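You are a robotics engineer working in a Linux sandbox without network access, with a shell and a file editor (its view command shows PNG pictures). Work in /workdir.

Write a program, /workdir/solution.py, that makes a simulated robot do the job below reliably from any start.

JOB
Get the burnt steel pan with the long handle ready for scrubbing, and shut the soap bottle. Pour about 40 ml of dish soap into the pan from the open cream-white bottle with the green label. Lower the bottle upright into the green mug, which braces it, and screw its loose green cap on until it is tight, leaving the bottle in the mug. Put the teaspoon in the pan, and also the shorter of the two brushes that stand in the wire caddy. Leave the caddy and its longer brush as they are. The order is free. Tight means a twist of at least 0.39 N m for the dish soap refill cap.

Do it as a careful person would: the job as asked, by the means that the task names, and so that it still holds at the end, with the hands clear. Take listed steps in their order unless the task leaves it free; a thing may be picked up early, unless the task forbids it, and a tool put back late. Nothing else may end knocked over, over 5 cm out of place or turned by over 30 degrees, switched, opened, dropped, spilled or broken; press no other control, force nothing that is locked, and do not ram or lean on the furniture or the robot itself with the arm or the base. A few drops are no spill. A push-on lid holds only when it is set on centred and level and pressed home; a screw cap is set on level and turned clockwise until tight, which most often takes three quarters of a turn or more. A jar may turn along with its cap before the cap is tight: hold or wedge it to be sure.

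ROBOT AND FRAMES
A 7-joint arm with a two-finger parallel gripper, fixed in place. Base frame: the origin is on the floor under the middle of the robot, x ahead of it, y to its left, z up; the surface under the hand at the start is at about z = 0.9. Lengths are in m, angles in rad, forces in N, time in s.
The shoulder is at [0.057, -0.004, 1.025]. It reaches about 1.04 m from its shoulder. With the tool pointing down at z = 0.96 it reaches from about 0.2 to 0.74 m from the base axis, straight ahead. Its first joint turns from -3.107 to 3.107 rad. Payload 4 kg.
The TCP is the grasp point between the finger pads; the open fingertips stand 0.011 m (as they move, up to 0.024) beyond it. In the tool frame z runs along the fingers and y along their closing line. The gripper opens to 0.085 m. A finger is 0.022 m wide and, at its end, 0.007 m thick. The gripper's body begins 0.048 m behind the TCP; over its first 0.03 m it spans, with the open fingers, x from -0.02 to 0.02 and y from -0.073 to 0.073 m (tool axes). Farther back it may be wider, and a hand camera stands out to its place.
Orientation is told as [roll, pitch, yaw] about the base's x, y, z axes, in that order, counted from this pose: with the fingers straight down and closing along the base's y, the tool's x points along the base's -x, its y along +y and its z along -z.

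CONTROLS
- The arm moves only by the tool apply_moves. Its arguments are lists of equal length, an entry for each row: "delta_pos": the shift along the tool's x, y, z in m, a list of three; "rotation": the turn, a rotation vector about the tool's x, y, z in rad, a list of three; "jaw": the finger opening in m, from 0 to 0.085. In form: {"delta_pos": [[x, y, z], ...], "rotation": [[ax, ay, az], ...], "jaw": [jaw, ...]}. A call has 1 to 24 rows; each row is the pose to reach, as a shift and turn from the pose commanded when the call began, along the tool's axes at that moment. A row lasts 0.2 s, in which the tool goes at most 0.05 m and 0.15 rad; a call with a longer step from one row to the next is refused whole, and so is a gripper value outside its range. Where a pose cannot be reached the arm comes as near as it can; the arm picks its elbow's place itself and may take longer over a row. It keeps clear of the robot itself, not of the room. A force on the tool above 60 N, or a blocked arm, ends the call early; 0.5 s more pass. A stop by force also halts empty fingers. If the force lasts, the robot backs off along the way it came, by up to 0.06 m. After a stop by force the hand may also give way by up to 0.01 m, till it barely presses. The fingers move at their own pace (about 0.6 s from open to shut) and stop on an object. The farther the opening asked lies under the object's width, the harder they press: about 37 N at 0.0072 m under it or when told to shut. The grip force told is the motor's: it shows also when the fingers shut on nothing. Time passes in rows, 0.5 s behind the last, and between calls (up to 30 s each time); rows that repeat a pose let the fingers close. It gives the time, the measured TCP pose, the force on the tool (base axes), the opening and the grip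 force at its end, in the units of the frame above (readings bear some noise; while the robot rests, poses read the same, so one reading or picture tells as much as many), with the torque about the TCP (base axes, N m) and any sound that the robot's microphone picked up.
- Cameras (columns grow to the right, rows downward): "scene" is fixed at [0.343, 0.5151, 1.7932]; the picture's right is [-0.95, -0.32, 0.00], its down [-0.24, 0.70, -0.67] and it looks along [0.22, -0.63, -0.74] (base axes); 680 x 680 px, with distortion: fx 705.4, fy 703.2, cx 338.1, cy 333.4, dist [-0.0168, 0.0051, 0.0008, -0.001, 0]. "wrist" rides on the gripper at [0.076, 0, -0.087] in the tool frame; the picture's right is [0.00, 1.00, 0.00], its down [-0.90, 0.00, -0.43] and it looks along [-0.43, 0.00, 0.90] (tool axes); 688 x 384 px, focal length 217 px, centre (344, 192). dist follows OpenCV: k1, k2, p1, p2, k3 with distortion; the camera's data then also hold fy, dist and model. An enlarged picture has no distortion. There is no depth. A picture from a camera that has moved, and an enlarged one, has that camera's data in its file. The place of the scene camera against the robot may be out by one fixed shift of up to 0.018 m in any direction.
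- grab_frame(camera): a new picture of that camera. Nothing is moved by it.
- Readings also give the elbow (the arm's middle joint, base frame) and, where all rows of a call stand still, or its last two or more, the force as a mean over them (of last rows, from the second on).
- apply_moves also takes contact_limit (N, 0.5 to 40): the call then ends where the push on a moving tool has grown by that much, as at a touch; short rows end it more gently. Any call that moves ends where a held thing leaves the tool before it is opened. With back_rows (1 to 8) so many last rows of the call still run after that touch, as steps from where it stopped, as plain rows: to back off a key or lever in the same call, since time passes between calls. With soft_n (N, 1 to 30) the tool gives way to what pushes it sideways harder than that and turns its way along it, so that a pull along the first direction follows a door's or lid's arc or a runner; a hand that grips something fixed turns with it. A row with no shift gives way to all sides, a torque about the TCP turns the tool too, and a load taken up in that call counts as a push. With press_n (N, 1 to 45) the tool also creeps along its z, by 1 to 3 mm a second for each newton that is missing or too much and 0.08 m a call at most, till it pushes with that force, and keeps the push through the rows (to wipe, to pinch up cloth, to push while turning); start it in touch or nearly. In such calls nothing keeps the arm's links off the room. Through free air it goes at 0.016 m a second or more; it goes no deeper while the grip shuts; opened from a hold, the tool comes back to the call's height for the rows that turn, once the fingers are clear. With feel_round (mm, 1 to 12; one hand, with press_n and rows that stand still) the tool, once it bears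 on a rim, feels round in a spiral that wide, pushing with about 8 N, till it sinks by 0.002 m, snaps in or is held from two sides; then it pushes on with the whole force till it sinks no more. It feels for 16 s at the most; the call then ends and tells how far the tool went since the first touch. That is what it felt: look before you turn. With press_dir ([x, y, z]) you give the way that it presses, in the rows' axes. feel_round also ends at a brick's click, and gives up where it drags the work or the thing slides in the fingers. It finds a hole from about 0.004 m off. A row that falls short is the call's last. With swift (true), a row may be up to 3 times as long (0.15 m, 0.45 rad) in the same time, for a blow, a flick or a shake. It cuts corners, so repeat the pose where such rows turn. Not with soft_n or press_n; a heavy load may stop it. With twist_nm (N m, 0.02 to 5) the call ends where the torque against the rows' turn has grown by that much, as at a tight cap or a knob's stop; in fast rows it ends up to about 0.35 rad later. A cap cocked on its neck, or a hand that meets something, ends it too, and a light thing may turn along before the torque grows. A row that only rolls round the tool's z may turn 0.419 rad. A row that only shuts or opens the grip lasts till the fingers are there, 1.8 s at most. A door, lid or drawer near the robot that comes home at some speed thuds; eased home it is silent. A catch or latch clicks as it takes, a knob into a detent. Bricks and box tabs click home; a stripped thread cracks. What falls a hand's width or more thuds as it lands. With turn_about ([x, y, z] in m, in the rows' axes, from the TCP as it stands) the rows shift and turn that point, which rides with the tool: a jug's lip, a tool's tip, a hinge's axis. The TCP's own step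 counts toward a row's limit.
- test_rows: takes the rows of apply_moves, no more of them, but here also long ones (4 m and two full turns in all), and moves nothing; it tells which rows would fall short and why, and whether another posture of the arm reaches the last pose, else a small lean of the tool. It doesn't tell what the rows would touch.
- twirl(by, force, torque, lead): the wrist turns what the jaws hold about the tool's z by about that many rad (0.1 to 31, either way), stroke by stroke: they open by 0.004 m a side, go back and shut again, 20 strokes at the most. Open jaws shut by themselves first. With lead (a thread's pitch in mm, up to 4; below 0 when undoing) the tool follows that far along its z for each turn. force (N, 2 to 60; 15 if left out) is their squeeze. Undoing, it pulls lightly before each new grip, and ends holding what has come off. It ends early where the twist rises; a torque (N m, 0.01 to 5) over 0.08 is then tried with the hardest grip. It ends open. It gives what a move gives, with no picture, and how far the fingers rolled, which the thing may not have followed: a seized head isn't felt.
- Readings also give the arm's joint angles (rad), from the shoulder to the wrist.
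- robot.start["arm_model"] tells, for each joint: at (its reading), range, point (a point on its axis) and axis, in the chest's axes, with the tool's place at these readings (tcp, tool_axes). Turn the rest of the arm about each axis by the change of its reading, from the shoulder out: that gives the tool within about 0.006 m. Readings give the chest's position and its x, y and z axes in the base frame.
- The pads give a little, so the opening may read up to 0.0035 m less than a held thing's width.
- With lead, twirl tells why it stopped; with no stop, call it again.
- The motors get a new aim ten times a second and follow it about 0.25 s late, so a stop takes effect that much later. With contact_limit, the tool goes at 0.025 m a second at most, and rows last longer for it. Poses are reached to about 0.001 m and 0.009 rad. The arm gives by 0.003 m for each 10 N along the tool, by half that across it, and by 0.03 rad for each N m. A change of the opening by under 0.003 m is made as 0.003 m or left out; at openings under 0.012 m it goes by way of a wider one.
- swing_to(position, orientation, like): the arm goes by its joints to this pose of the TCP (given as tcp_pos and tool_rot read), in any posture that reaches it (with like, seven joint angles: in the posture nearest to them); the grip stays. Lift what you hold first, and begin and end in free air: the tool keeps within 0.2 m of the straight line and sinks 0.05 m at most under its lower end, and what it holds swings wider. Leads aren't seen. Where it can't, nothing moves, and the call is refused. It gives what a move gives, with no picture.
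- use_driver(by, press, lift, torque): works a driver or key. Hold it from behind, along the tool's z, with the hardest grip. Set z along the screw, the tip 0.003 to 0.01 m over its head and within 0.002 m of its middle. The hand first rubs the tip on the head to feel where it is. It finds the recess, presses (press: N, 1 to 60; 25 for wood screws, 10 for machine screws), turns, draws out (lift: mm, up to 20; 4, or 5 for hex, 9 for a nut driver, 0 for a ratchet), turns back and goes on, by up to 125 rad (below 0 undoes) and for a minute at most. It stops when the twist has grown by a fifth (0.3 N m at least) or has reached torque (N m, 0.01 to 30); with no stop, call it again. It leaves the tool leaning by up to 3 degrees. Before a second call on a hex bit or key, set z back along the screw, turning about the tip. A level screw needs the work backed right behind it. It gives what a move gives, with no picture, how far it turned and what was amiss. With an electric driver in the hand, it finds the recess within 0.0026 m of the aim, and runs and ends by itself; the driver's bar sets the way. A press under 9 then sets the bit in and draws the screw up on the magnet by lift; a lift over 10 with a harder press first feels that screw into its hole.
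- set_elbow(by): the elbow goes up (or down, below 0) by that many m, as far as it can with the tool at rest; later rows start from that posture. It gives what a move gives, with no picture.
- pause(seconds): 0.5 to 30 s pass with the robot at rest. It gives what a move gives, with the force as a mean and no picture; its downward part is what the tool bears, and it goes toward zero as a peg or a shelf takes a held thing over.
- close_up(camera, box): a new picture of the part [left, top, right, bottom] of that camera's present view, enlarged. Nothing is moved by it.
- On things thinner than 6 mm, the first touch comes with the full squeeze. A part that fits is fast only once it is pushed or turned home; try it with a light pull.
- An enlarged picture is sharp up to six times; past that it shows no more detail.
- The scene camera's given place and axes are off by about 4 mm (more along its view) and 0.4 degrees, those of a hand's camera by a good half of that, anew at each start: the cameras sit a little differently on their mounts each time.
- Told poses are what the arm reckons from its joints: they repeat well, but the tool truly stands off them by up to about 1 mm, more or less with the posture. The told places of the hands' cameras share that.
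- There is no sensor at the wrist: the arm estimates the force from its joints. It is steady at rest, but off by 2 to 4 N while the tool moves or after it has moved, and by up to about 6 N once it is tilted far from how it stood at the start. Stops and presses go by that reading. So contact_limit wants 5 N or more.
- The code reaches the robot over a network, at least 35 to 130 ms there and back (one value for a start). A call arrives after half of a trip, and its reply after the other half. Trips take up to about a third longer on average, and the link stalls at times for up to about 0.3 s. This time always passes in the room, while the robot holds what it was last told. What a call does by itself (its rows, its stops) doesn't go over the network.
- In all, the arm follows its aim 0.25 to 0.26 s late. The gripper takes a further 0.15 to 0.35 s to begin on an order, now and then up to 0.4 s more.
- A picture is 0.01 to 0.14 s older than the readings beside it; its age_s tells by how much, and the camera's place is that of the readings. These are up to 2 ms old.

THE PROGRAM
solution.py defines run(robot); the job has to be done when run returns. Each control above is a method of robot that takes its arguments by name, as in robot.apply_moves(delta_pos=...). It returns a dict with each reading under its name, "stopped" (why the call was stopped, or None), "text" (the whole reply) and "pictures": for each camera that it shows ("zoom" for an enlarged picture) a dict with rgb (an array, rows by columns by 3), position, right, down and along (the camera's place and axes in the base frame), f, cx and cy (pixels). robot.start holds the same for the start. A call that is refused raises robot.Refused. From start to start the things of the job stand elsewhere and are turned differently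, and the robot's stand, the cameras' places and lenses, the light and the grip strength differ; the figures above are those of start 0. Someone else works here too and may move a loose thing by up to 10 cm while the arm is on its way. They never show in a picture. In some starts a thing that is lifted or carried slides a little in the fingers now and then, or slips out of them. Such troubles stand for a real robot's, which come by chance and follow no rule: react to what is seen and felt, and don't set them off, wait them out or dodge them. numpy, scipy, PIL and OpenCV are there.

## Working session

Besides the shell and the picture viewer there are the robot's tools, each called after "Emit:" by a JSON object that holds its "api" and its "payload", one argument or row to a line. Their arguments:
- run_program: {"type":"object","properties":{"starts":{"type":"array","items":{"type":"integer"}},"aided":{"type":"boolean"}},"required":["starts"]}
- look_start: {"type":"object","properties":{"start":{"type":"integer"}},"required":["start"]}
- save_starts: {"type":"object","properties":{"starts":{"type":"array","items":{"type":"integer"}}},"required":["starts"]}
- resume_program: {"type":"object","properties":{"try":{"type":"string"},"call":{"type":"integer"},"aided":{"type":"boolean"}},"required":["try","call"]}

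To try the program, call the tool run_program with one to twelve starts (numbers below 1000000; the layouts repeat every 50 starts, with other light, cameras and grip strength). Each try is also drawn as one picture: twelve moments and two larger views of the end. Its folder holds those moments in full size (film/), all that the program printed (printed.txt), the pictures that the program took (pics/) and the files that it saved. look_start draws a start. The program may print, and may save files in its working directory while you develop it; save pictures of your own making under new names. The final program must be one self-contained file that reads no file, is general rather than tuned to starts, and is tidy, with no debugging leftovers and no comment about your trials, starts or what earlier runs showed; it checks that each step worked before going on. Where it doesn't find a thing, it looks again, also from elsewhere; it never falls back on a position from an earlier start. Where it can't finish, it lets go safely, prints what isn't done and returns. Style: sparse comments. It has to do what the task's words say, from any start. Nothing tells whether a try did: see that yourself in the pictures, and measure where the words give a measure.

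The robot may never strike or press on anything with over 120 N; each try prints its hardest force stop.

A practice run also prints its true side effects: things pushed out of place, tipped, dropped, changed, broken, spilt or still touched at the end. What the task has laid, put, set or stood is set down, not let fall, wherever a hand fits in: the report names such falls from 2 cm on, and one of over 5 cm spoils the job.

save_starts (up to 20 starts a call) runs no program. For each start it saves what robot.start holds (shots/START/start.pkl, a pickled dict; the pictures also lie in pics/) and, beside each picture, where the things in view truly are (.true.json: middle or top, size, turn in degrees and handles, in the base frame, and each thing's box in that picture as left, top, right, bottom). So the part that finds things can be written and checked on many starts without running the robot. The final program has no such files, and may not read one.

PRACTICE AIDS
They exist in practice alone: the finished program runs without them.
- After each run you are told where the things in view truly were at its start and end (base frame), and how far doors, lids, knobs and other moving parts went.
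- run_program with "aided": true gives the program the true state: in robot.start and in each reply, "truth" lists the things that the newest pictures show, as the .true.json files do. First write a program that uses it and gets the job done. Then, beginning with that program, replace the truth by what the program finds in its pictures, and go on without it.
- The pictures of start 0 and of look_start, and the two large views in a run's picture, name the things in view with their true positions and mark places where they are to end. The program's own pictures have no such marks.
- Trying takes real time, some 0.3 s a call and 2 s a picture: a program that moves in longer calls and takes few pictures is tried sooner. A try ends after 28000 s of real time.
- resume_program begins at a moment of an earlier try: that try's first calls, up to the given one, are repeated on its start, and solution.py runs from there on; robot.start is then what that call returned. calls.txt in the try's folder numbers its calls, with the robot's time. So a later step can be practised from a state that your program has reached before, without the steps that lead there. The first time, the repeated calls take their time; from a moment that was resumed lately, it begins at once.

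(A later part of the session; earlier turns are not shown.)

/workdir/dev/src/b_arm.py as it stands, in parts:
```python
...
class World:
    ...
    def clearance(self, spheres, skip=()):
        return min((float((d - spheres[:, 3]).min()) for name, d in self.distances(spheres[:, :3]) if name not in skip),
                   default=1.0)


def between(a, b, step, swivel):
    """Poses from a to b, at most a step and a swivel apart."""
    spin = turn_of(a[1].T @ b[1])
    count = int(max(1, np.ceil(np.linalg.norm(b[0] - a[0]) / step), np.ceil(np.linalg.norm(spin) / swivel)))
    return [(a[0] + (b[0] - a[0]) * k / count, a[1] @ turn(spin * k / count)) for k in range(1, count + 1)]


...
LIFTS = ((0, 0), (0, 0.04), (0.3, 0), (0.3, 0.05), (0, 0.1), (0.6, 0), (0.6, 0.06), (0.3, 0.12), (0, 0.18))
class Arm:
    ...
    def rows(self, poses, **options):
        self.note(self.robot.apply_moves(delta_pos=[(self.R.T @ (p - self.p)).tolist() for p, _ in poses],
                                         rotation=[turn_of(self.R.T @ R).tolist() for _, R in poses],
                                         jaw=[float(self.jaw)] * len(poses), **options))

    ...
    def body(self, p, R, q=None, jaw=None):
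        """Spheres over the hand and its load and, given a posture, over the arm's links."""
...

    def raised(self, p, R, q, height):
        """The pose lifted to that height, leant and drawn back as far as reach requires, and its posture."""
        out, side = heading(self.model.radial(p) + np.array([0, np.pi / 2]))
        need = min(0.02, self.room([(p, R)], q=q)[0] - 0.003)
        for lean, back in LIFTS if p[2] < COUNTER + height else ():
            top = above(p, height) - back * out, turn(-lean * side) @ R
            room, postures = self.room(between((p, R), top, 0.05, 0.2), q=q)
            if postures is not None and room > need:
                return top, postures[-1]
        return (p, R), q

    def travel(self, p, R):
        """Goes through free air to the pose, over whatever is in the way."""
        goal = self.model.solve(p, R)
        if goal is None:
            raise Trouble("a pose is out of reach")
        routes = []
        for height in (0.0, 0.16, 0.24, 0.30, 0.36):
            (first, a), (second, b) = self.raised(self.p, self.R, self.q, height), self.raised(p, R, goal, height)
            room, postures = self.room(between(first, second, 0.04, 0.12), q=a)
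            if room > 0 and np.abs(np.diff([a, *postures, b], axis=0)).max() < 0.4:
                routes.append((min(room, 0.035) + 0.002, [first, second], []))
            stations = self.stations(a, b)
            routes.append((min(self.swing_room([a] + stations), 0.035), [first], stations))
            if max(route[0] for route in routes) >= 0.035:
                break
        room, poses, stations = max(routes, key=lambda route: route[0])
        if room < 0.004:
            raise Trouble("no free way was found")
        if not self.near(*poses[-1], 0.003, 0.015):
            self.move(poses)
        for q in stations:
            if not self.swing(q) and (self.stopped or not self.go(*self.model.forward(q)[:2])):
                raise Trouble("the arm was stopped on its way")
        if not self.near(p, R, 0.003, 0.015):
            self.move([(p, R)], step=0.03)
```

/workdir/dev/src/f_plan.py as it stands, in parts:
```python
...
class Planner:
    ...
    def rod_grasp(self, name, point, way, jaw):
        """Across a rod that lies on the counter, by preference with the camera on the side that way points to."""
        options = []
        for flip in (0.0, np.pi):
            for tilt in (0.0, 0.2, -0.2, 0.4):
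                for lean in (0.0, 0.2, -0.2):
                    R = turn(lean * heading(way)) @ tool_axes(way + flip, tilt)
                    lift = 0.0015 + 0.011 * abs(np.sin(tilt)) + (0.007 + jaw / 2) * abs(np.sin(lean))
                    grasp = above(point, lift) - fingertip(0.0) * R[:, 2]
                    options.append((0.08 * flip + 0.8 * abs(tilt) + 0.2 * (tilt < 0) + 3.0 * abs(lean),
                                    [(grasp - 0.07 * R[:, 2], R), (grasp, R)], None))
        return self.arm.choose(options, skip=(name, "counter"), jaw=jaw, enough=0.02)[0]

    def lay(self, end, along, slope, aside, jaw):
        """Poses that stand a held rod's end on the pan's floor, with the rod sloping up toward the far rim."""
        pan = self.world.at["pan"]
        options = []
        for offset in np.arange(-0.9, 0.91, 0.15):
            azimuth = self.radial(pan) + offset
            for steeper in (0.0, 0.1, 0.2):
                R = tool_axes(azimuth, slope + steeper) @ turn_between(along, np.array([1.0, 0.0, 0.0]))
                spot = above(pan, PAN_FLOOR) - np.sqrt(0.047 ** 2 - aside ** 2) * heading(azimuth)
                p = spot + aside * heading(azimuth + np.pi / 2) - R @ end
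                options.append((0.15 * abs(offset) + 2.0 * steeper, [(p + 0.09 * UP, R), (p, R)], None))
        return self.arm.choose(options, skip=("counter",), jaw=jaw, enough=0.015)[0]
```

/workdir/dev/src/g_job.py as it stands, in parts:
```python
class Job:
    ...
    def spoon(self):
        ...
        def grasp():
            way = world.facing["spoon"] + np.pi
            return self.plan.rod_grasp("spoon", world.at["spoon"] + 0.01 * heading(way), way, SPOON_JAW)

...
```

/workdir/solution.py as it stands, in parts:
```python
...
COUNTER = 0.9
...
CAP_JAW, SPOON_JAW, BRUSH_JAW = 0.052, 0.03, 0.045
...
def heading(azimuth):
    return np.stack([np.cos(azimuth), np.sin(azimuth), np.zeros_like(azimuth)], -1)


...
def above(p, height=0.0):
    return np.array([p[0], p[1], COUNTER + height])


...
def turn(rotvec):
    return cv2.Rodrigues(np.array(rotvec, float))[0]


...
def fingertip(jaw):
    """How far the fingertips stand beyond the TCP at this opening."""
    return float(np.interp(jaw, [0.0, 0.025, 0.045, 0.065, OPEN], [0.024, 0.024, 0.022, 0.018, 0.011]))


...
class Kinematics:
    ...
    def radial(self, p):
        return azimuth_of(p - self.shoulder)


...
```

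```bash
cd /workdir/dev; python - <<'E'
s=open('src/b_arm.py').read()
a=s.index('    def raised(');b=s.index('    def travel(')
s=s[:a]+'''    def raised(self, p, R, q, height):
        """The pose lifted to that height, leant and drawn back as far as reach and room require, and its posture."""
        out, side = heading(self.model.radial(p) + np.array([0, np.pi / 2]))
        need = min(0.02, self.room([(p, R)], q=q)[0] - 0.003)
        most, found = -1.0, ((p, R), q)
        for lean, back in LIFTS:
            top = above(p, max(height, p[2] - COUNTER)) - back * out, turn(-lean * side) @ R
            room, postures = self.room(between((p, R), top, 0.05, 0.2), q=q)
            if postures is not None and room > need:
                room = self.world.clearance(self.body(*top, postures[-1]))
                if room > most + 0.005:
                    most, found = room, (top, postures[-1])
                if most > 0.03:
                    break
        return found

'''+s[b:]
open('src/b_arm.py','w').write(s)
s=open('src/f_plan.py').read()
s=s.replace("grasp = above(point, lift) - fingertip(0.0) * R[:, 2]","grasp = above(point, lift) + 0.01 * heading(way + flip) - fingertip(0.0) * R[:, 2]")
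s=s.replace('''            for steeper in (0.0, 0.1, 0.2):
''','''            for steeper, share in ((0.0, 1.0), (0.1, 1.0), (0.0, 0.5), (0.2, 1.0), (0.2, 0.3)):
''').replace("np.sqrt(0.047 ** 2 - aside ** 2)","np.sqrt(0.047 ** 2 - (share * aside) ** 2)").replace("p = spot + aside * heading","p = spot + share * aside * heading").replace("2.0 * steeper, [","2.0 * steeper + 0.6 * (1 - share), [")
open('src/f_plan.py','w').write(s)
s=open('src/g_job.py').read()
s=s.replace('''            way = world.facing["spoon"] + np.pi
            return self.plan.rod_grasp("spoon", world.at["spoon"] + 0.01 * heading(way), way, SPOON_JAW)''','''            return self.plan.rod_grasp("spoon", world.at["spoon"], world.facing["spoon"] + np.pi, SPOON_JAW)''')
open('src/g_job.py','w').write(s)
E
export OMP_NUM_THREADS=1; python fake.py "[3,19,33,14,17,39,40,44,46,35]"; cat src/[a-g]_*.py rec.py stub.py > ../solution.py
```

```text
3  16/0 10/0 60/3 32/1 33/1 24/0 41/1 
19  17/0 9/0 59/3 25/1 33/1 25/0 41/1 
33  16/0 8/0 61/4 26/1 33/1 28/1 37/1 
14  15/0 9/0 60/3 26/1 33/1 24/0 34/1 
17  16/0 11/0 60/3 38/2 33/0 23/1 38/2 
39  16/0 11/0 60/3 31/1 33/1 29/1 38/1 
40  16/0 9/0 59/3 31/1 33/1 24/1 39/1 
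44  16/0 11/0 60/3 31/1 33/1 24/1 40/1 
46  16/0 9/0 60/3 30/1 33/1 25/1 39/1 
35  15/0 9/0 60/3 26/1 33/1 26/1 39/1 
```

Emit:
{"api": "run_program", "payload": {
  "starts": [35,33,14,3,7,22,40,28],
  "aided": true
}}

```text
start 35: the program ran to its end; ended at 123 s after 80 calls; force stops 0; side effects: refill is still touched; picture: runs/025_start35/film.png
truly, at the start (base frame, m): dish soap refill bottle middle [0.354, -0.56, 0.995], turned -60.0 degrees; burnt milk pan middle [0.443, -0.705, 0.949], turned -136.0 degrees; used mug middle [0.009, -0.439, 0.947], turned -25.0 degrees; used teaspoon middle [0.243, -0.629, 0.907], turned 60.0 degrees; coconut fibre pot brush middle [0.67, -0.479, 1.004], turned 85.0 degrees; dish soap refill cap middle [0.269, -0.481, 0.909], turned -135.0 degrees
truly, at the end (base frame, m): dish soap refill bottle middle [0.504, -0.524, 1.092], turned -17.0 degrees; burnt milk pan middle [0.443, -0.705, 0.949], turned -136.0 degrees; used mug middle [0.009, -0.439, 0.947], turned -25.0 degrees; used teaspoon middle [0.243, -0.629, 0.907], turned 60.0 degrees; coconut fibre pot brush middle [0.67, -0.479, 1.004], turned 85.0 degrees; soap pump middle [0.614, -0.576, 1.051], slid to -0.0 (shut 0.0, open 0.011); pump collar middle [0.618, -0.581, 0.985], turned -136.0 degrees; soap dispenser middle [0.618, -0.581, 0.98], turned -136.0 degrees; clip jaw middle [0.593, -0.5, 0.924], turned to -0.0 degrees (shut -20.0, open 24.0); wire hanging clip middle [0.611, -0.516, 0.935], turned -135.0 degrees; wooden dish brush middle [0.707, -0.509, 1.03], turned 101.0 degrees; wire sink caddy middle [0.664, -0.546, 0.958], turned -135.0 degrees; striped knitted scrubber middle [0.6, -0.501, 0.86], its own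 corners [[0.629, -0.469, 0.813], [0.576, -0.523, 0.805], [0.574, -0.536, 0.906], [0.621, -0.479, 0.915]], 15% lying open; tap lever middle [0.751, -0.425, 1.033], turned to 0.0 degrees (shut 0.0, open 18.0); dish soap refill cap middle [0.269, -0.481, 0.909], turned -135.0 degrees; wooden chopping board middle [0.807, -0.51, 1.093], turned -135.0 degrees
truly, parts that move: tap spout turns from 0 (shut) to 55 (open) degrees: 0 at the start, 0 to 0 on the way, 0 at the end; cutlery unit drawer slides from 0 (shut) to 565 (open) mm: 0 at the start, 0 to 0 on the way, 0 at the end; soap pump slides from 0 (shut) to 11 (open) mm: -0 at the start, -0 to -0 on the way, -0 at the end; clip jaw turns from -20 (shut) to 24 (open) degrees: -0 at the start, -0 to -0 on the way, -0 at the end; tap lever turns from 0 (shut) to 18 (open) degrees: 0 at the start, 0 to 0 on the way, 0 at the end
standing 295.1 0.0
dose -1 98 3.7 34 295.8 256.4 False
standing 269.7 25.4
TROUBLE soap the arm did not get to its pose None

start 33: the program ran to its end; ended at 271 s after 196 calls; force stops 0; side effects: refill/cap is still touched; picture: runs/025_start33/film.png
truly, at the start (base frame, m): dish soap refill bottle middle [0.514, -0.212, 0.995], turned -72.0 degrees; burnt milk pan middle [0.815, -0.1, 0.949], turned -98.0 degrees; used mug middle [0.308, -0.397, 0.947], turned -111.0 degrees; used teaspoon middle [0.683, -0.196, 0.907], turned -100.0 degrees; coconut fibre pot brush middle [0.763, 0.235, 1.004], turned 130.0 degrees; dish soap refill cap middle [0.48, -0.05, 0.909], turned -90.0 degrees
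truly, at the end (base frame, m): dish soap refill bottle middle [0.313, -0.378, 1.002], turned -66.0 degrees; burnt milk pan middle [0.815, -0.1, 0.949], turned -98.0 degrees; used mug middle [0.307, -0.395, 0.947], turned -109.0 degrees; used teaspoon middle [0.683, -0.196, 0.907], turned -100.0 degrees; coconut fibre pot brush middle [0.763, 0.235, 1.004], turned 130.0 degrees; dish soap refill cap middle [0.315, -0.378, 1.162], turned 140.0 degrees; used cereal bowl middle [0.32, -0.64, 0.934], turned -90.0 degrees; greasy dinner plate middle [0.575, -0.42, 0.912], turned -90.0 degrees
truly, parts that move: tap spout turns from 0 (shut) to 55 (open) degrees: 0 at the start, 0 to 0 on the way, 0 at the end; cutlery unit drawer slides from 0 (shut) to 565 (open) mm: 0 at the start, 0 to 0 on the way, 0 at the end; soap pump slides from 0 (shut) to 11 (open) mm: -0 at the start, -0 to -0 on the way, -0 at the end; clip jaw turns from -20 (shut) to 24 (open) degrees: -0 at the start, -0 to -0 on the way, -0 at the end; tap lever turns from 0 (shut) to 18 (open) degrees: 0 at the start, 0 to 0 on the way, 0 at the end
standing 296.4 0.0
dose 1 96 4.1 34 296.4 261.5 True
dose 1 49 2.7 6 263.4 225.9 False
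standing 258.9 37.5
dose 1 39 2.7 3 257.0 253.8 False
standing 253.2 43.2
TROUBLE set_cap the arm was stopped on its way stopped in row 11: the held thing left the tool; the commanded pose is now the measured one
JUMP 138 let_go/release/grip cap [0.481, -0.145, 0.918] [0.461, -0.06, 0.918] 90
cap on [-0.3 -0.   7.5] True
cap on [ 0.5 -0.4  7.2] True
cap on [0.1 0.1 6.6] True
cap on [ 0.3 -0.2  6.7] True
TROUBLE set_cap the cap does not go on the neck None

start 14: the program ran to its end; ended at 141 s after 110 calls; force stops 0; side effects: refill/cap is still touched; picture: runs/025_start14/film.png
truly, at the start (base frame, m): dish soap refill bottle middle [0.603, -0.109, 0.995], turned -78.0 degrees; burnt milk pan middle [0.858, -0.156, 0.949], turned 69.0 degrees; used mug middle [0.302, -0.364, 0.947], turned -162.0 degrees; used teaspoon middle [0.604, -0.203, 0.907], turned -18.0 degrees; coconut fibre pot brush middle [0.813, 0.185, 1.004], turned 130.0 degrees; dish soap refill cap middle [0.53, -0.1, 0.909], turned -90.0 degrees
truly, at the end (base frame, m): dish soap refill bottle middle [0.317, -0.36, 1.002], turned -98.0 degrees; burnt milk pan middle [0.858, -0.156, 0.949], turned 69.0 degrees; used mug middle [0.3, -0.365, 0.947], turned -164.0 degrees; used teaspoon middle [0.604, -0.203, 0.907], turned -18.0 degrees; coconut fibre pot brush middle [0.813, 0.185, 1.004], turned 130.0 degrees; dish soap refill cap middle [0.318, -0.36, 1.156], turned -46.0 degrees; used cereal bowl middle [0.37, -0.69, 0.934], turned -90.0 degrees; greasy dinner plate middle [0.625, -0.47, 0.912], turned -90.0 degrees
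truly, parts that move: tap spout turns from 0 (shut) to 55 (open) degrees: 0 at the start, 0 to 0 on the way, 0 at the end; cutlery unit drawer slides from 0 (shut) to 565 (open) mm: 0 at the start, 0 to 0 on the way, 0 at the end; soap pump slides from 0 (shut) to 11 (open) mm: -0 at the start, -0 to -0 on the way, -0 at the end; clip jaw turns from -20 (shut) to 24 (open) degrees: -0 at the start, -0 to -0 on the way, -0 at the end
standing 297.7 0.0
dose -1 91 4.7 33 297.7 258.3 True
cap on [0.5 0.  0.3] True
cap on [ 0.8 -0.4  0.2] True
cap on [ 0.7 -0.5 -0.6] True
cap on [ 0.   0.4 -0.2] True
TROUBLE set_cap the cap does not go on the neck None

start 3: the program ran to its end; ended at 334 s after 224 calls; force stops 0; side effects: none; picture: runs/025_start3/film.png
truly, at the start (base frame, m): dish soap refill bottle middle [0.63, -0.063, 0.995], turned -49.0 degrees; burnt milk pan middle [0.842, -0.135, 0.949], turned -80.0 degrees; used mug middle [0.263, -0.233, 0.947], turned 74.0 degrees; used teaspoon middle [0.479, -0.106, 0.907], turned -175.0 degrees; coconut fibre pot brush middle [0.763, 0.235, 1.004], turned 130.0 degrees; dish soap refill cap middle [0.48, -0.05, 0.909], turned -90.0 degrees
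truly, at the end (base frame, m): dish soap refill bottle middle [0.26, -0.253, 1.002], turned -107.0 degrees; burnt milk pan middle [0.842, -0.135, 0.949], turned -80.0 degrees; used mug middle [0.267, -0.237, 0.947], turned 63.0 degrees; used teaspoon middle [0.838, -0.073, 0.942], turned 179.0 degrees; coconut fibre pot brush middle [0.838, -0.043, 0.963], turned 167.0 degrees; soap pump middle [0.793, 0.128, 1.051], slid to -0.0 (shut 0.0, open 0.011); pump collar middle [0.8, 0.127, 0.985], turned -93.0 degrees; soap dispenser middle [0.8, 0.127, 0.98], turned -93.0 degrees; wire hanging clip middle [0.748, 0.17, 0.935], turned -90.0 degrees; wire sink caddy middle [0.809, 0.184, 0.958], turned -92.0 degrees; clip jaw middle [0.724, 0.169, 0.926], turned to -0.0 degrees (shut -20.0, open 24.0); wooden dish brush middle [0.819, 0.25, 1.02], turned 136.0 degrees; striped knitted scrubber middle [0.728, 0.171, 0.861], its own corners [[0.725, 0.214, 0.814], [0.726, 0.139, 0.807], [0.736, 0.129, 0.908], [0.728, 0.203, 0.916]], 16% lying open; wooden chopping board middle [0.881, 0.31, 1.093], turned -90.0 degrees; tap lever middle [0.782, 0.33, 1.033], turned to 0.0 degrees (shut 0.0, open 18.0); tap heat hub middle [0.77, 0.355, 0.997], turned to -0.0 degrees (shut 0.0, open 70.0)
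truly, parts that move: tap spout turns from 0 (shut) to 55 (open) degrees: 0 at the start, 0 to 0 on the way, 0 at the end; soap pump slides from 0 (shut) to 11 (open) mm: -0 at the start, -0 to -0 on the way, -0 at the end; clip jaw turns from -20 (shut) to 24 (open) degrees: -0 at the start, -0 to -0 on the way, -0 at the end; tap lever turns from 0 (shut) to 18 (open) degrees: 0 at the start, 0 to 0 on the way, 0 at the end; cutlery unit drawer slides from 0 (shut) to 565 (open) mm: 0 at the start, 0 to 0 on the way, 0 at the end; tap heat hub turns from 0 (shut) to 70 (open) degrees: -0 at the start, -0 to -0 on the way, -0 at the end
standing 297.7 0.0
dose 1 102 3.3 34 298.3 265.3 True
dose 1 54 3.5 8 264.0 255.1 True
cap on [  0.1  -0.3 -10.3] True
twists [0.36 0.36 0.42 0.48]

start 7: the program ran to its end; ended at 596 s after 396 calls; force stops 0; side effects: mug was pushed out of place; picture: runs/025_start7/film.png
truly, at the start (base frame, m): dish soap refill bottle middle [0.601, -0.166, 0.995], turned -40.0 degrees; burnt milk pan middle [0.763, -0.125, 0.949], turned 90.0 degrees; used mug middle [0.257, -0.116, 0.947], turned -96.0 degrees; used teaspoon middle [0.542, -0.286, 0.907], turned -175.0 degrees; coconut fibre pot brush middle [0.763, 0.185, 1.004], turned 130.0 degrees; dish soap refill cap middle [0.48, -0.1, 0.909], turned -90.0 degrees
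truly, at the end (base frame, m): dish soap refill bottle middle [0.367, -0.128, 1.002], turned -4.0 degrees; burnt milk pan middle [0.763, -0.125, 0.949], turned 90.0 degrees; used mug middle [0.35, -0.122, 0.947], turned 160.0 degrees; used teaspoon middle [0.771, -0.227, 0.947], turned 162.0 degrees; coconut fibre pot brush middle [0.773, -0.196, 0.957], turned 117.0 degrees; soap pump middle [0.791, 0.076, 1.051], slid to -0.0 (shut 0.0, open 0.011); pump collar middle [0.798, 0.076, 0.985], turned -91.0 degrees; soap dispenser middle [0.798, 0.076, 0.98], turned -91.0 degrees; dish soap refill cap middle [0.367, -0.128, 1.092], turned 19.0 degrees; wire hanging clip middle [0.747, 0.117, 0.935], turned -90.0 degrees; clip jaw middle [0.723, 0.116, 0.924], turned to -0.0 degrees (shut -20.0, open 24.0); wire sink caddy middle [0.805, 0.134, 0.958], turned -90.0 degrees; greasy dinner plate middle [0.575, -0.47, 0.912], turned -90.0 degrees; wooden dish brush middle [0.81, 0.19, 1.03], turned 146.0 degrees; striped knitted scrubber middle [0.729, 0.12, 0.86], its own corners [[0.726, 0.163, 0.813], [0.727, 0.087, 0.805], [0.735, 0.076, 0.906], [0.727, 0.151, 0.915]], 14% lying open; used teacup middle [0.8, -0.565, 0.931], turned -60.0 degrees
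truly, parts that move: tap spout turns from 0 (shut) to 55 (open) degrees: 0 at the start, 0 to 0 on the way, 0 at the end; soap pump slides from 0 (shut) to 11 (open) mm: -0 at the start, -0 to -0 on the way, -0 at the end; clip jaw turns from -20 (shut) to 24 (open) degrees: -0 at the start, -0 to -0 on the way, -0 at the end; cutlery unit drawer slides from 0 (shut) to 565 (open) mm: 0 at the start, 0 to 0 on the way, 0 at the end; tap lever turns from 0 (shut) to 18 (open) degrees: 0 at the start, 0 to 0 on the way, 0 at the end; tap heat hub turns from 0 (shut) to 70 (open) degrees: -0 at the start, -0 to -0 on the way, -0 at the end
standing 298.3 0.0
dose -1 96 3.9 34 297.0 261.5 True
dose -1 38 4.3 5 262.1 257.0 True
cap on [ 0.4 -0.2 -0.7] True
cap on [ 0.9 -0.4  0. ] True
cap on [  0.8   0.3 -10. ] True
JUMP 251 tighten/go cap [0.317, -0.127, 1.094] [0.329, -0.128, 1.092] 0
TROUBLE tighten the cap does not get tight stopped in row 2: the held thing left the tool; the commanded pose is now the measured one
JUMP 310 tighten/go cap [0.36, -0.134, 1.094] [0.376, -0.121, 1.092] 0
twists [0.29 0.24 0.28 0.37 0.34 0.42 0.41]

start 22: the program ran to its end; ended at 155 s after 96 calls; force stops 0; side effects: refill is still touched; picture: runs/025_start22/film.png
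truly, at the start (base frame, m): dish soap refill bottle middle [0.636, -0.03, 0.995], turned -46.0 degrees; burnt milk pan middle [0.821, -0.102, 0.949], turned -83.0 degrees; used mug middle [0.278, -0.052, 0.947], turned -155.0 degrees; used teaspoon middle [0.562, -0.2, 0.907], turned 45.0 degrees; coconut fibre pot brush middle [0.763, 0.235, 1.004], turned 130.0 degrees; dish soap refill cap middle [0.48, -0.05, 0.909], turned -90.0 degrees
truly, at the end (base frame, m): dish soap refill bottle middle [0.294, -0.046, 1.002], turned -18.0 degrees; burnt milk pan middle [0.821, -0.102, 0.949], turned -83.0 degrees; used mug middle [0.278, -0.053, 0.947], turned -157.0 degrees; used teaspoon middle [0.562, -0.2, 0.907], turned 45.0 degrees; coconut fibre pot brush middle [0.763, 0.235, 1.004], turned 130.0 degrees; dish soap refill cap middle [0.48, -0.05, 0.909], turned -90.0 degrees
truly, parts that move: cutlery unit drawer slides from 0 (shut) to 565 (open) mm: 0 at the start, 0 to 0 on the way, 0 at the end; soap pump slides from 0 (shut) to 11 (open) mm: -0 at the start, -0 to -0 on the way, -0 at the end; clip jaw turns from -20 (shut) to 24 (open) degrees: -0 at the start, -0 to -0 on the way, -0 at the end; tap lever turns from 0 (shut) to 18 (open) degrees: 0 at the start, 0 to 0 on the way, 0 at the end
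standing 294.5 0.0
dose 1 101 3.3 33 274.2 241.8 True
dose 1 54 3.7 9 242.4 217.6 False
standing 257.0 37.5
TROUBLE soap the bottle did not come up with the hand stopped in row 6: the held thing left the tool; the commanded pose is now the measured one

start 40: the program ran to its end; ended at 370 s after 236 calls; force stops 0; side effects: none; picture: runs/025_start40/film.png
truly, at the start (base frame, m): dish soap refill bottle middle [0.673, -0.224, 0.995], turned -142.0 degrees; burnt milk pan middle [0.813, -0.175, 0.949], turned 90.0 degrees; used mug middle [0.357, -0.243, 0.947], turned -93.0 degrees; used teaspoon middle [0.495, -0.279, 0.907], turned -25.0 degrees; coconut fibre pot brush middle [0.812, 0.135, 1.004], turned 130.0 degrees; dish soap refill cap middle [0.53, -0.15, 0.909], turned -90.0 degrees
truly, at the end (base frame, m): dish soap refill bottle middle [0.362, -0.226, 1.002], turned -140.0 degrees; burnt milk pan middle [0.814, -0.175, 0.949], turned 90.0 degrees; used mug middle [0.358, -0.243, 0.947], turned -101.0 degrees; used teaspoon middle [0.81, -0.259, 0.94], turned -11.0 degrees; coconut fibre pot brush middle [0.824, -0.24, 0.96], turned 104.0 degrees; soap pump middle [0.841, 0.027, 1.051], slid to -0.0 (shut 0.0, open 0.011); pump collar middle [0.848, 0.026, 0.985], turned -91.0 degrees; soap dispenser middle [0.848, 0.026, 0.98], turned -91.0 degrees; wire hanging clip middle [0.797, 0.067, 0.935], turned -90.0 degrees; clip jaw middle [0.773, 0.066, 0.924], turned to -0.0 degrees (shut -20.0, open 24.0); wire sink caddy middle [0.855, 0.084, 0.958], turned -90.0 degrees; greasy dinner plate middle [0.625, -0.52, 0.912], turned -90.0 degrees; wooden dish brush middle [0.86, 0.14, 1.03], turned 146.0 degrees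; striped knitted scrubber middle [0.778, 0.07, 0.86], its own corners [[0.776, 0.113, 0.813], [0.777, 0.038, 0.805], [0.785, 0.027, 0.906], [0.778, 0.101, 0.915]], 15% lying open; used teacup middle [0.85, -0.615, 0.931], turned -60.0 degrees; dish soap refill cap middle [0.362, -0.226, 1.092], turned -26.0 degrees
truly, parts that move: tap spout turns from 0 (shut) to 55 (open) degrees: 0 at the start, 0 to 0 on the way, 0 at the end; cutlery unit drawer slides from 0 (shut) to 565 (open) mm: 0 at the start, 0 to 0 on the way, 0 at the end; soap pump slides from 0 (shut) to 11 (open) mm: -0 at the start, -0 to -0 on the way, -0 at the end; clip jaw turns from -20 (shut) to 24 (open) degrees: -0 at the start, -0 to -0 on the way, -0 at the end; tap lever turns from 0 (shut) to 18 (open) degrees: 0 at the start, 0 to 0 on the way, 0 at the end; tap heat hub turns from 0 (shut) to 70 (open) degrees: -0 at the start, -0 to -0 on the way, -0 at the end
standing 297.0 0.0
TROUBLE soap the bottle did not come up with the hand stopped in row 8: the held thing left the tool; the commanded pose is now the measured one
standing 297.7 -0.6
dose 1 100 3.5 34 297.7 278.0 False
standing 267.8 29.2
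dose 1 64 3.1 12 269.1 253.8 True
cap on [ 0.2 -0.3 -9.6] True
twists [-0.03  0.27  0.25  0.54  0.63  0.54  0.5 ]

start 28: the program ran to its end; ended at 309 s after 203 calls; force stops 0; side effects: none; picture: runs/025_start28/film.png
truly, at the start (base frame, m): dish soap refill bottle middle [0.629, -0.097, 0.995], turned -92.0 degrees; burnt milk pan middle [0.763, -0.075, 0.949], turned 90.0 degrees; used mug middle [0.309, -0.2, 0.947], turned 59.0 degrees; used teaspoon middle [0.606, -0.198, 0.907], turned 31.0 degrees; coconut fibre pot brush middle [0.763, 0.235, 1.004], turned 130.0 degrees; dish soap refill cap middle [0.48, -0.05, 0.909], turned -90.0 degrees
truly, at the end (base frame, m): dish soap refill bottle middle [0.303, -0.217, 1.002], turned -113.0 degrees; burnt milk pan middle [0.763, -0.075, 0.949], turned 90.0 degrees; used mug middle [0.313, -0.202, 0.947], turned 54.0 degrees; used teaspoon middle [0.774, -0.171, 0.946], turned 170.0 degrees; coconut fibre pot brush middle [0.774, -0.142, 0.957], turned 126.0 degrees; soap pump middle [0.791, 0.128, 1.051], slid to -0.0 (shut 0.0, open 0.011); pump collar middle [0.798, 0.127, 0.985], turned -92.0 degrees; soap dispenser middle [0.798, 0.127, 0.98], turned -92.0 degrees; wire hanging clip middle [0.747, 0.167, 0.935], turned -90.0 degrees; clip jaw middle [0.723, 0.167, 0.924], turned to -0.0 degrees (shut -20.0, open 24.0); greasy dinner plate middle [0.575, -0.42, 0.912], turned -90.0 degrees; wire sink caddy middle [0.806, 0.185, 0.958], turned -91.0 degrees; wooden dish brush middle [0.811, 0.241, 1.03], turned 145.0 degrees; striped knitted scrubber middle [0.728, 0.17, 0.86], its own corners [[0.726, 0.214, 0.814], [0.727, 0.138, 0.805], [0.735, 0.127, 0.906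], [0.728, 0.201, 0.915]], 16% lying open; dish soap refill cap middle [0.303, -0.217, 1.092], turned -39.0 degrees; used teacup middle [0.8, -0.515, 0.931], turned -60.0 degrees
truly, parts that move: tap spout turns from 0 (shut) to 55 (open) degrees: 0 at the start, 0 to 0 on the way, 0 at the end; cutlery unit drawer slides from 0 (shut) to 565 (open) mm: 0 at the start, 0 to 0 on the way, 0 at the end; soap pump slides from 0 (shut) to 11 (open) mm: -0 at the start, -0 to -0 on the way, -0 at the end; clip jaw turns from -20 (shut) to 24 (open) degrees: -0 at the start, -0 to -0 on the way, -0 at the end; tap lever turns from 0 (shut) to 18 (open) degrees: 0 at the start, 0 to 0 on the way, 0 at the end; tap heat hub turns from 0 (shut) to 70 (open) degrees: -0 at the start, -0 to -0 on the way, -0 at the end
standing 292.6 0.0
dose -1 99 3.5 34 293.9 257.6 True
dose -1 37 3.7 5 257.6 251.3 True
cap on [-0.3  0.3 -9.8] True
twists [0.19 0.09 0.27 0.45 0.46 0.47 0.34]
```

```bash
cd /workdir/runs; L(){ sed -n "$2" 025_start$1/log.txt | sed 's/apply_moves //;s/pNone w0.0000 FNone//;s/the commanded pose.*tool//;s/stopped in row/STOP/;s/the force on the tool changed by as much as was asked//' | cut -c1-${3:-190}; }; for s in 35 33 22 40; do echo == $s; grep -B1 "  held" 025_start$s/log.txt | grep -v '^--' | paste - - | sed 's/ 0.0 close_up//;s/.regard_bottle.*FNone//' | cut -c1-110; done; echo; L 35 '/standing 269/,$p' | head -8;  L 22 '/standing 257/,$p' | head -5; L 40 '/standing 297.0/,/TROUBLE/p'; L 33 '/set_cap.held_cap/,/let_go.release/p' | head -12
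```

```text
== 35
35 soap/pour   	  held [-0.1  0.2 -0. ]
45 soap/pour   	  held [-2.1  0.2 -2.3]
50 soap/stand_in_mug/lower_bottle   	  held [-1.1  0.2  0.1]
73 soap/pour   	  held [-7.8  1.  -0.9]
== 33
34 soap/pour   bottle[0.796, -0.04, 1.121] y-117 t0	  held [-0.4  0.5 -0.3]
44 soap/pour   	  held [-1.4  0.8 -0.1]
46 soap/pour   	  held [-1.4  0.7  0. ]
57 soap/pour   	  held [-9.8  0.7 -0.7]
62 soap/stand_in_mug/lower_bottle   	  held [-7.2 -0.5  1.2]
85 soap/pour   	  held [-5.7  1.  -0.1]
95 soap/pour   	  held [-5.4  0.1  1.6]
100 soap/stand_in_mug/lower_bottle   	  held [ 0.2 -0.4 -0. ]
== 22
34 soap/pour   	  held [-4.1 -0.6 -2.3]
44 soap/pour   	  held [-0.7  0.8  0.2]
46 soap/pour   	  held [-0.7  0.7  0.4]
56 soap/pour   	  held [-7.8  1.  -2.4]
61 soap/stand_in_mug/lower_bottle   bottle[0.293, -0.047, 1.117] y-20 t1	  held [-6.3 -0.6  1.5]
65 soap/stand_in_mug/lower_bottle   	  held [0.9 0.8 0.1]
== 40
53 soap/pour   	  held [ 0.1 -0.7 -0.2]
63 soap/pour   	  held [-5.2  0.9 -1.6]
68 soap/stand_in_mug/lower_bottle   	  held [-4.4 -1.3  0.4]
94 soap/pour   	  held [ 0.7  0.3 -0.1]
104 soap/pour   	  held [0.2 0.5 0.3]
109 soap/stand_in_mug/lower_bottle   	  held [-0.5  0.1  0. ]

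  standing 269.7 25.4
71 107.5 soap/lift p[-0.0064, -0.43, 1.143] w0.0640 F[0.9, 0.4, -3.5]   bottle[-0.007, -0.43, 1.12] y-79 t0
72 115.3 soap/pour/move p[0.4833, -0.6267, 1.1377] w0.0640 F[1.4, -1.2, -2.8]   bottle[0.483, -0.627, 1.109] y-37 t4
73 0.0 close_up soap/pour/regard_bottle/held_mouth/close_up    
  held [-7.8  1.  -0.9]
74 118.3 soap/pour/carry:pan/move p[0.4948, -0.5747, 1.1085] w0.0640 F[1.3, -0.8, -2.3]   bottle[0.496, -0.559, 1.084] y-32 t34
75 0.0 close_up soap/pour/carry:pan/moved:pan/glance:pan/close_up    
76 0.0 grab_frame soap/pour/carry:pan/moved:pan/frame    
  standing 257.0 37.5
91 154.4 soap/lift p[0.295, -0.0457, 1.1033] w0.0284 F[-1.1, -0.5, 0.1] STOP 6: the held thing left the tool; the commanded pose is now the measured one  bottle[0.294, -0.046, 1.002] y-18 t0
  TROUBLE soap the bottle did not come up with the hand STOP 6: the held thing left the tool; the commanded pose is now the measured one
92 0.0 grab_frame let_go/frame    
93 0.0 grab_frame let_go/frame    
  standing 297.0 0.0
32 51.7 soap/lift p[0.673, -0.2237, 1.1164] w0.0000 F[-0.2, 0.0, -0.5] STOP 8: the held thing left the tool; the commanded pose is now the measured one  bottle[0.668, -0.225, 0.995] y-152 t0
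  TROUBLE soap the bottle did not come up with the hand STOP 8: the held thing left the tool; the commanded pose is now the measured one
135 0.0 close_up set_cap/held_cap/close_up    
136 217.2 set_cap/lift p[0.4799, -0.0497, 0.977] w0.0365 F[0.4, 1.5, -0.8]   cap[0.48, -0.05, 0.959] y-90 t0
137 220.1 set_cap/travel/move p[0.397, -0.2143, 1.16] w0.0000 F[1.5, 1.6, -0.2] STOP 11: the held thing left the tool; the commanded pose is now the measured one  cap[0.481, -0.145, 0.918] y
  TROUBLE set_cap the arm was stopped on its way STOP 11: the held thing left the tool; the commanded pose is now the measured one
138 221.7 let_go/release/grip p[0.3972, -0.2144, 1.1599] w0.0848 F[1.9, 0.6, -0.9]   cap[0.461, -0.06, 0.918] y103 t90
153 0.0 close_up set_cap/held_cap/close_up    
154 239.6 set_cap/lift p[0.4582, -0.0476, 0.9778] w0.0397 F[0.4, -1.3, -3.1]   cap[0.458, -0.048, 0.969] y103 t90
155 243.5 set_cap/travel/move p[0.3144, -0.3773, 1.1707] w0.0397 F[0.9, 1.9, -0.9]   cap[0.314, -0.378, 1.162] y140 t90
156 0.0 close_up set_cap/check:bottle/glance:bottle/close_up    
157 244.7 set_cap/move p[0.315, -0.3776, 1.1263] w0.0397 F[1.2, 1.6, 0.2]   cap[0.314, -0.378, 1.117] y140 t90
158 0.0 close_up set_cap/held_cap/close_up    cap[0.314, -0.378, 1.118] y140 t90
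159 245.6 set_cap/settle/go p[0.3136, -0.3775, 1.1217] w0.0397 F[2.4, -0.2, 4.1]   cap[0.313, -0.378, 1.113] y140 t90
```

```bash
cd /workdir/runs; grep -A1 "tighten/spin\|set_cap/spin" 025_start7/log.txt | grep -v '^--' | sed 's/apply_moves //;s/tighten.spin//;s/ w0.*F/ /' | awk '/twist/{printf " TW %s\n",$2;next}{printf "%s",$0}' | sed 's/, 1.002//;s/, 0.947//;s/ t0//g' | cut -c1-170 | awk 'NR<=48 || NR%6==0'
```

```text
106 174.9 set_cap/spin p[0.258, -0.0989, 1.1123] [3.1, 3.1, 14.4]   bottle[0.258, -0.099] y-32 mug[0.257, -0.116] y-96 cap[0.258, -0.099, 1.094] y-176107 176.8 set_cap/re
117 194.1  p[0.2597, -0.0985, 1.1257] [-1.9, -0.1, 46.7]   cap[0.259, -0.099, 1.094] y168 TW 0.07
118 195.3  p[0.2594, -0.0984, 1.1257] [-2.0, 0.2, 43.0]   bottle[0.259, -0.099] y-32 cap[0.259, -0.099, 1.094] y160 TW -0.04
119 197.0  p[0.2595, -0.0983, 1.1255] [-1.4, 1.6, 43.1]   bottle[0.259, -0.099] y-33 cap[0.259, -0.099, 1.094] y152 TW -0.13
120 198.2  p[0.2594, -0.0984, 1.1256] [0.4, 0.9, 42.3]   cap[0.259, -0.099, 1.094] y144 TW -0.02
121 199.5  p[0.2597, -0.099, 1.1255] [1.6, 1.3, 43.5]   cap[0.259, -0.099, 1.094] y136 TW -0.12
122 200.7  p[0.2596, -0.0991, 1.1254] [0.9, 2.2, 45.0]   cap[0.259, -0.099, 1.093] y128 TW -0.18
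123 202.0  p[0.2598, -0.0992, 1.1253] [-0.2, 3.7, 44.2]   cap[0.259, -0.1, 1.093] y120 TW -0.16
124 203.2  p[0.2596, -0.0997, 1.1251] [-0.3, 2.8, 46.3]   cap[0.259, -0.1, 1.093] y112 TW -0.04
125 204.4  p[0.2593, -0.1001, 1.1251] [-0.2, 2.7, 44.0]   cap[0.259, -0.1, 1.093] y104 TW -0.16
126 205.6  p[0.2595, -0.1004, 1.1246] [1.6, 3.2, 46.0]   mug[0.256, -0.117] y-97 cap[0.259, -0.1, 1.093] y96 TW -0.18
127 206.9  p[0.259, -0.1004, 1.1245] [1.1, 2.2, 42.9]   cap[0.259, -0.1, 1.093] y88 TW -0.21
128 208.1  p[0.2588, -0.1005, 1.1248] [1.7, 3.6, 43.5]   cap[0.259, -0.1, 1.093] y80 TW -0.05
129 209.3  p[0.2585, -0.1008, 1.1247] [2.9, 2.2, 43.5]   cap[0.259, -0.1, 1.093] y72 TW -0.07
130 210.5  p[0.258, -0.1007, 1.1243] [1.7, 4.2, 45.6]   bottle[0.259, -0.1] y-33 cap[0.259, -0.1, 1.093] y64 TW -0.03
131 211.8  p[0.2581, -0.1005, 1.1243] [2.2, 2.4, 44.0]   cap[0.259, -0.1, 1.093] y56 TW -0.13
132 213.0  p[0.258, -0.1004, 1.1241] [1.8, 3.1, 46.1]   bottle[0.259, -0.1] y-34 cap[0.259, -0.1, 1.093] y48 TW -0.15
133 214.2  p[0.2579, -0.1005, 1.124] [1.9, 2.7, 46.0]   cap[0.259, -0.1, 1.092] y40 TW -0.12
134 215.4  p[0.2574, -0.1005, 1.1241] [2.9, 2.9, 42.7]   bottle[0.258, -0.1] y-34 cap[0.258, -0.1, 1.092] y32 TW -0.19
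135 216.6  p[0.2575, -0.1006, 1.124] [3.2, 2.7, 44.4]   cap[0.258, -0.1, 1.092] y24 TW 0.0
147 234.0  p[0.2606, -0.1001, 1.1237] [-3.5, 0.7, 47.0]   cap[0.26, -0.1, 1.092] y16 TW -0.1
148 235.2  p[0.2604, -0.0998, 1.1235] [-2.1, -0.8, 45.9]   bottle[0.26, -0.1] y-34 mug[0.257, -0.117] y-97 cap[0.26, -0.1, 1.092] y8 TW -0.11
149 236.5  p[0.2606, -0.0998, 1.1235] [-0.7, 1.0, 44.7]   bottle[0.26, -0.099] y-35 mug[0.257, -0.117] y-98 cap[0.26, -0.099, 1.092] y0 TW 0.17
150 237.7  p[0.2599, -0.1002, 1.1238] [-2.1, 0.5, 45.4]   bottle[0.26, -0.099] y-37 t1 mug[0.256, -0.117] y-98 cap[0.26, -0.1, 1.092] y-7 t1 TW 0.27
151 238.9  p[0.2601, -0.0999, 1.1237] [-2.5, 0.6, 42.9]   bottle[0.26, -0.099] y-41 t1 mug[0.256, -0.116] y-99 cap[0.26, -0.1, 1.092] y-15 t1 TW 0.21
152 240.1  p[0.2604, -0.0995, 1.1236] [-0.2, 2.3, 48.9]   bottle[0.26, -0.099] y-47 t1 mug[0.256, -0.116] y-101 cap[0.26, -0.1, 1.092] y-22 t1 TW 0.34
153 241.3  p[0.2606, -0.0996, 1.1237] [0.0, 2.9, 42.7]   bottle[0.261, -0.099] y-53 mug[0.256, -0.116] y-102 cap[0.261, -0.1, 1.092] y-29 TW 0.28
154 242.5  p[0.2606, -0.0997, 1.1236] [-1.2, 1.9, 45.9]   bottle[0.261, -0.099] y-60 mug[0.256, -0.116] y-103 cap[0.261, -0.099, 1.092] y-37 TW 0.25
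155 243.8  p[0.2608, -0.0997, 1.1236] [1.7, 3.8, 42.4]   bottle[0.261, -0.099] y-68 mug[0.256, -0.116] y-104 cap[0.261, -0.1, 1.092] y-44 TW 0.34
156 245.0  p[0.2604, -0.1006, 1.1235] [1.1, 2.0, 40.8]   bottle[0.261, -0.099] y-75 cap[0.261, -0.1, 1.092] y-51 TW 0.3
157 246.3  p[0.2601, -0.1008, 1.1233] [-0.2, 3.6, 46.6]   bottle[0.261, -0.099] y-82 mug[0.256, -0.116] y-105 cap[0.261, -0.1, 1.092] y-58 TW 0.2
158 247.5  p[0.2601, -0.1005, 1.1234] [2.0, 4.0, 45.8]   bottle[0.261, -0.099] y-89 mug[0.256, -0.116] y-106 cap[0.261, -0.1, 1.092] y-65 TW 0.41
159 248.8  p[0.26, -0.1002, 1.1233] [0.7, 2.9, 43.6]   bottle[0.262, -0.099] y-96 mug[0.256, -0.116] y-107 cap[0.261, -0.1, 1.092] y-72 TW 0.39
160 250.0  p[0.2599, -0.1009, 1.1233] [1.8, 2.4, 44.5]   bottle[0.262, -0.1] y-103 mug[0.256, -0.116] y-108 cap[0.262, -0.1, 1.092] y-79 TW 0.06
161 251.3  p[0.2593, -0.101, 1.1233] [1.1, 3.3, 44.2]   bottle[0.262, -0.1] y-109 cap[0.262, -0.1, 1.092] y-86 TW 0.32
162 252.5  p[0.259, -0.1007, 1.1233] [1.9, 4.2, 43.6]   bottle[0.262, -0.1] y-116 t1 mug[0.256, -0.116] y-110 cap[0.261, -0.101, 1.092] y-92 t1 TW 0.3
163 253.7  p[0.2593, -0.1005, 1.1232] [2.3, 4.0, 44.4]   bottle[0.263, -0.101] y-120 mug[0.256, -0.117] y-112 cap[0.262, -0.101, 1.092] y-96 TW 0.11
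164 255.6  p[0.2591, -0.1006, 1.1231] [2.5, 3.8, 45.8]   bottle[0.263, -0.101] y-122 mug[0.256, -0.117] y-113 cap[0.262, -0.101, 1.092] y-99 TW 0.09
165 256.8  p[0.259, -0.1007, 1.123] [3.6, 4.5, 43.6]   bottle[0.263, -0.101] y-124 mug[0.256, -0.117] y-114 cap[0.262, -0.102, 1.092] y-101 TW 0.29
166 258.0  p[0.2581, -0.1006, 1.1229] [2.2, 5.3, 45.4]   bottle[0.263, -0.102] y-126 mug[0.256, -0.117] y-115 cap[0.262, -0.102, 1.092] y-103 TW 0.2
175 273.3  p[0.2639, -0.1009, 1.1238] [-2.3, 0.0, 42.9]   bottle[0.264, -0.1] y-132 mug[0.256, -0.117] y-116 cap[0.265, -0.101, 1.092] y-109 TW 0.35
176 274.5  p[0.2643, -0.1007, 1.1238] [-3.5, 0.3, 46.6]   bottle[0.264, -0.1] y-139 mug[0.256, -0.116] y-117 cap[0.265, -0.1, 1.092] y-116 TW 0.28
177 275.7  p[0.2641, -0.1012, 1.1237] [-3.6, 1.0, 45.1]   bottle[0.265, -0.1] y-141 mug[0.256, -0.116] y-118 cap[0.265, -0.1, 1.092] y-118 TW 0.29
178 276.9  p[0.2636, -0.1016, 1.1236] [-4.6, 2.0, 45.6]   bottle[0.265, -0.099] y-144 mug[0.255, -0.115] y-119 cap[0.266, -0.1, 1.092] y-121 TW 0.14
179 278.1  p[0.2644, -0.1009, 1.1235] [-3.8, 2.6, 43.3]   bottle[0.267, -0.098] y-150 mug[0.255, -0.113] y-125 cap[0.267, -0.099, 1.092] y-127 TW 0.24
180 279.4  p[0.2641, -0.1007, 1.1234] [-4.2, 4.3, 45.6]   bottle[0.267, -0.098] y-153 mug[0.256, -0.112] y-127 cap[0.268, -0.098, 1.092] y-130 TW 0.37
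181 280.6  p[0.2641, -0.1008, 1.1233] [-2.2, 5.3, 42.6]   bottle[0.268, -0.098] y-157 mug[0.256, -0.111] y-129 cap[0.269, -0.098, 1.092] y-134 TW 0.1
182 281.8  p[0.2651, -0.1012, 1.1234] [-0.9, 5.2, 42.5]   bottle[0.27, -0.098] y-161 mug[0.257, -0.11] y-133 cap[0.27, -0.099, 1.092] y-138 TW 0.17
188 290.0  p[0.265, -0.1032, 1.121] [0.1, 5.3, 42.8]   bottle[0.274, -0.1] y-172 t1 cap[0.274, -0.1, 1.092] y-149 t1 TW -0.02
194 301.0  p[0.2604, -0.1049, 1.0849] [2.1, -0.1, 9.4] stopped in row 3: the held thing left the tool; the commanded pose is now the measured one  bottle[0.273, -0.099] y
207 322.5  p[0.273, -0.1016, 1.0742] [-4.6, -4.2, 44.3]   bottle[0.274, -0.094, 1.003] y178 t2 mug[0.257, -0.107, 0.948] y-147 t1 cap[0.275, -0.092, 1.093] y-159 t2 TW 0.
213 329.9  p[0.2757, -0.0965, 1.0752] [-1.4, 7.4, 41.2]   bottle[0.284, -0.086, 1.003] y135 t2 mug[0.265, -0.081, 0.948] y171 t1 cap[0.285, -0.09, 1.093] y158 t2 TW 0.04
219 337.5  p[0.2799, -0.1016, 1.0758] [6.7, 6.5, 44.7]   bottle[0.297, -0.1, 1.004] y92 t4 mug[0.289, -0.082, 0.949] y129 t3 cap[0.292, -0.104, 1.093] y116 t4 TW 0.01
233 359.6  p[0.3086, -0.1009, 1.0739] [-3.2, 3.1, 45.4]   bottle[0.31, -0.099] y64 t1 mug[0.304, -0.082] y104 cap[0.31, -0.1, 1.092] y87 TW 0.23
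239 366.9  p[0.309, -0.1019, 1.0749] [-1.9, 8.2, 44.3]   bottle[0.317, -0.098, 1.003] y46 t2 mug[0.316, -0.077, 0.948] y88 t1 cap[0.319, -0.101, 1.093] y68 t2 TW 0.24
245 374.3  p[0.3116, -0.109, 1.0758] [7.3, 6.5, 45.8]   bottle[0.326, -0.114, 1.003] y0 t4 mug[0.343, -0.099, 0.949] y43 t2 cap[0.32, -0.116, 1.093] y23 t4 TW -0.07
263 399.6  p[0.3305, -0.128, 1.1236] [-2.7, 2.1, 44.5]   bottle[0.33, -0.127] y-43 mug[0.348, -0.124] y11 cap[0.331, -0.128, 1.092] y-20 TW 0.22
269 408.9  p[0.3303, -0.1285, 1.1233] [-3.2, 2.2, 46.7]   bottle[0.332, -0.127] y-73 mug[0.349, -0.125] y6 cap[0.332, -0.127, 1.092] y-50 TW 0.35
275 421.2  p[0.3286, -0.1303, 1.074] [-0.3, 2.6, 22.4]   bottle[0.333, -0.126] y-82 cap[0.334, -0.127, 1.092] y-58 TW 0.0
281 428.6  p[0.3318, -0.13, 1.0745] [3.1, 8.0, 46.2]   bottle[0.342, -0.13, 1.003] y-101 t3 mug[0.359, -0.131, 0.948] y-14 t1 cap[0.342, -0.134, 1.093] y-78 t2 TW 0.1
295 451.1  p[0.3395, -0.128, 1.0743] [-4.8, -4.4, 46.6]   bottle[0.34, -0.12, 1.003] y-113 t2 mug[0.355, -0.13, 0.948] y-23 t1 cap[0.342, -0.118, 1.093] y-90 t2 TW 0.2
301 458.6  p[0.3429, -0.1208, 1.0753] [-2.9, 7.5, 44.2]   bottle[0.35, -0.111, 1.003] y-157 t3 mug[0.356, -0.124, 0.948] y-64 t1 cap[0.352, -0.115, 1.093] y-134 t2 TW -0.
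307 466.0  p[0.3496, -0.1258, 1.0765] [5.2, 6.1, 45.0]   bottle[0.365, -0.122, 1.004] y159 t5 mug[0.363, -0.134, 0.948] y-108 t4 cap[0.361, -0.128, 1.094] y-178 t4 TW 0.0
322 488.7  p[0.3789, -0.121, 1.1238] [-2.2, 3.2, 46.3]   bottle[0.378, -0.12] y116 mug[0.365, -0.133] y-131 cap[0.378, -0.12, 1.092] y138 TW 0.3
328 496.4  p[0.381, -0.1248, 1.1237] [3.8, 2.5, 45.1]   bottle[0.382, -0.125] y72 mug[0.367, -0.133] y-152 cap[0.382, -0.125, 1.092] y95 TW 0.45
334 503.6  p[0.3737, -0.1296, 1.1238] [3.3, -3.2, 46.4]   bottle[0.374, -0.131] y27 mug[0.357, -0.131] y-179 cap[0.374, -0.13, 1.092] y49 TW 0.28
```

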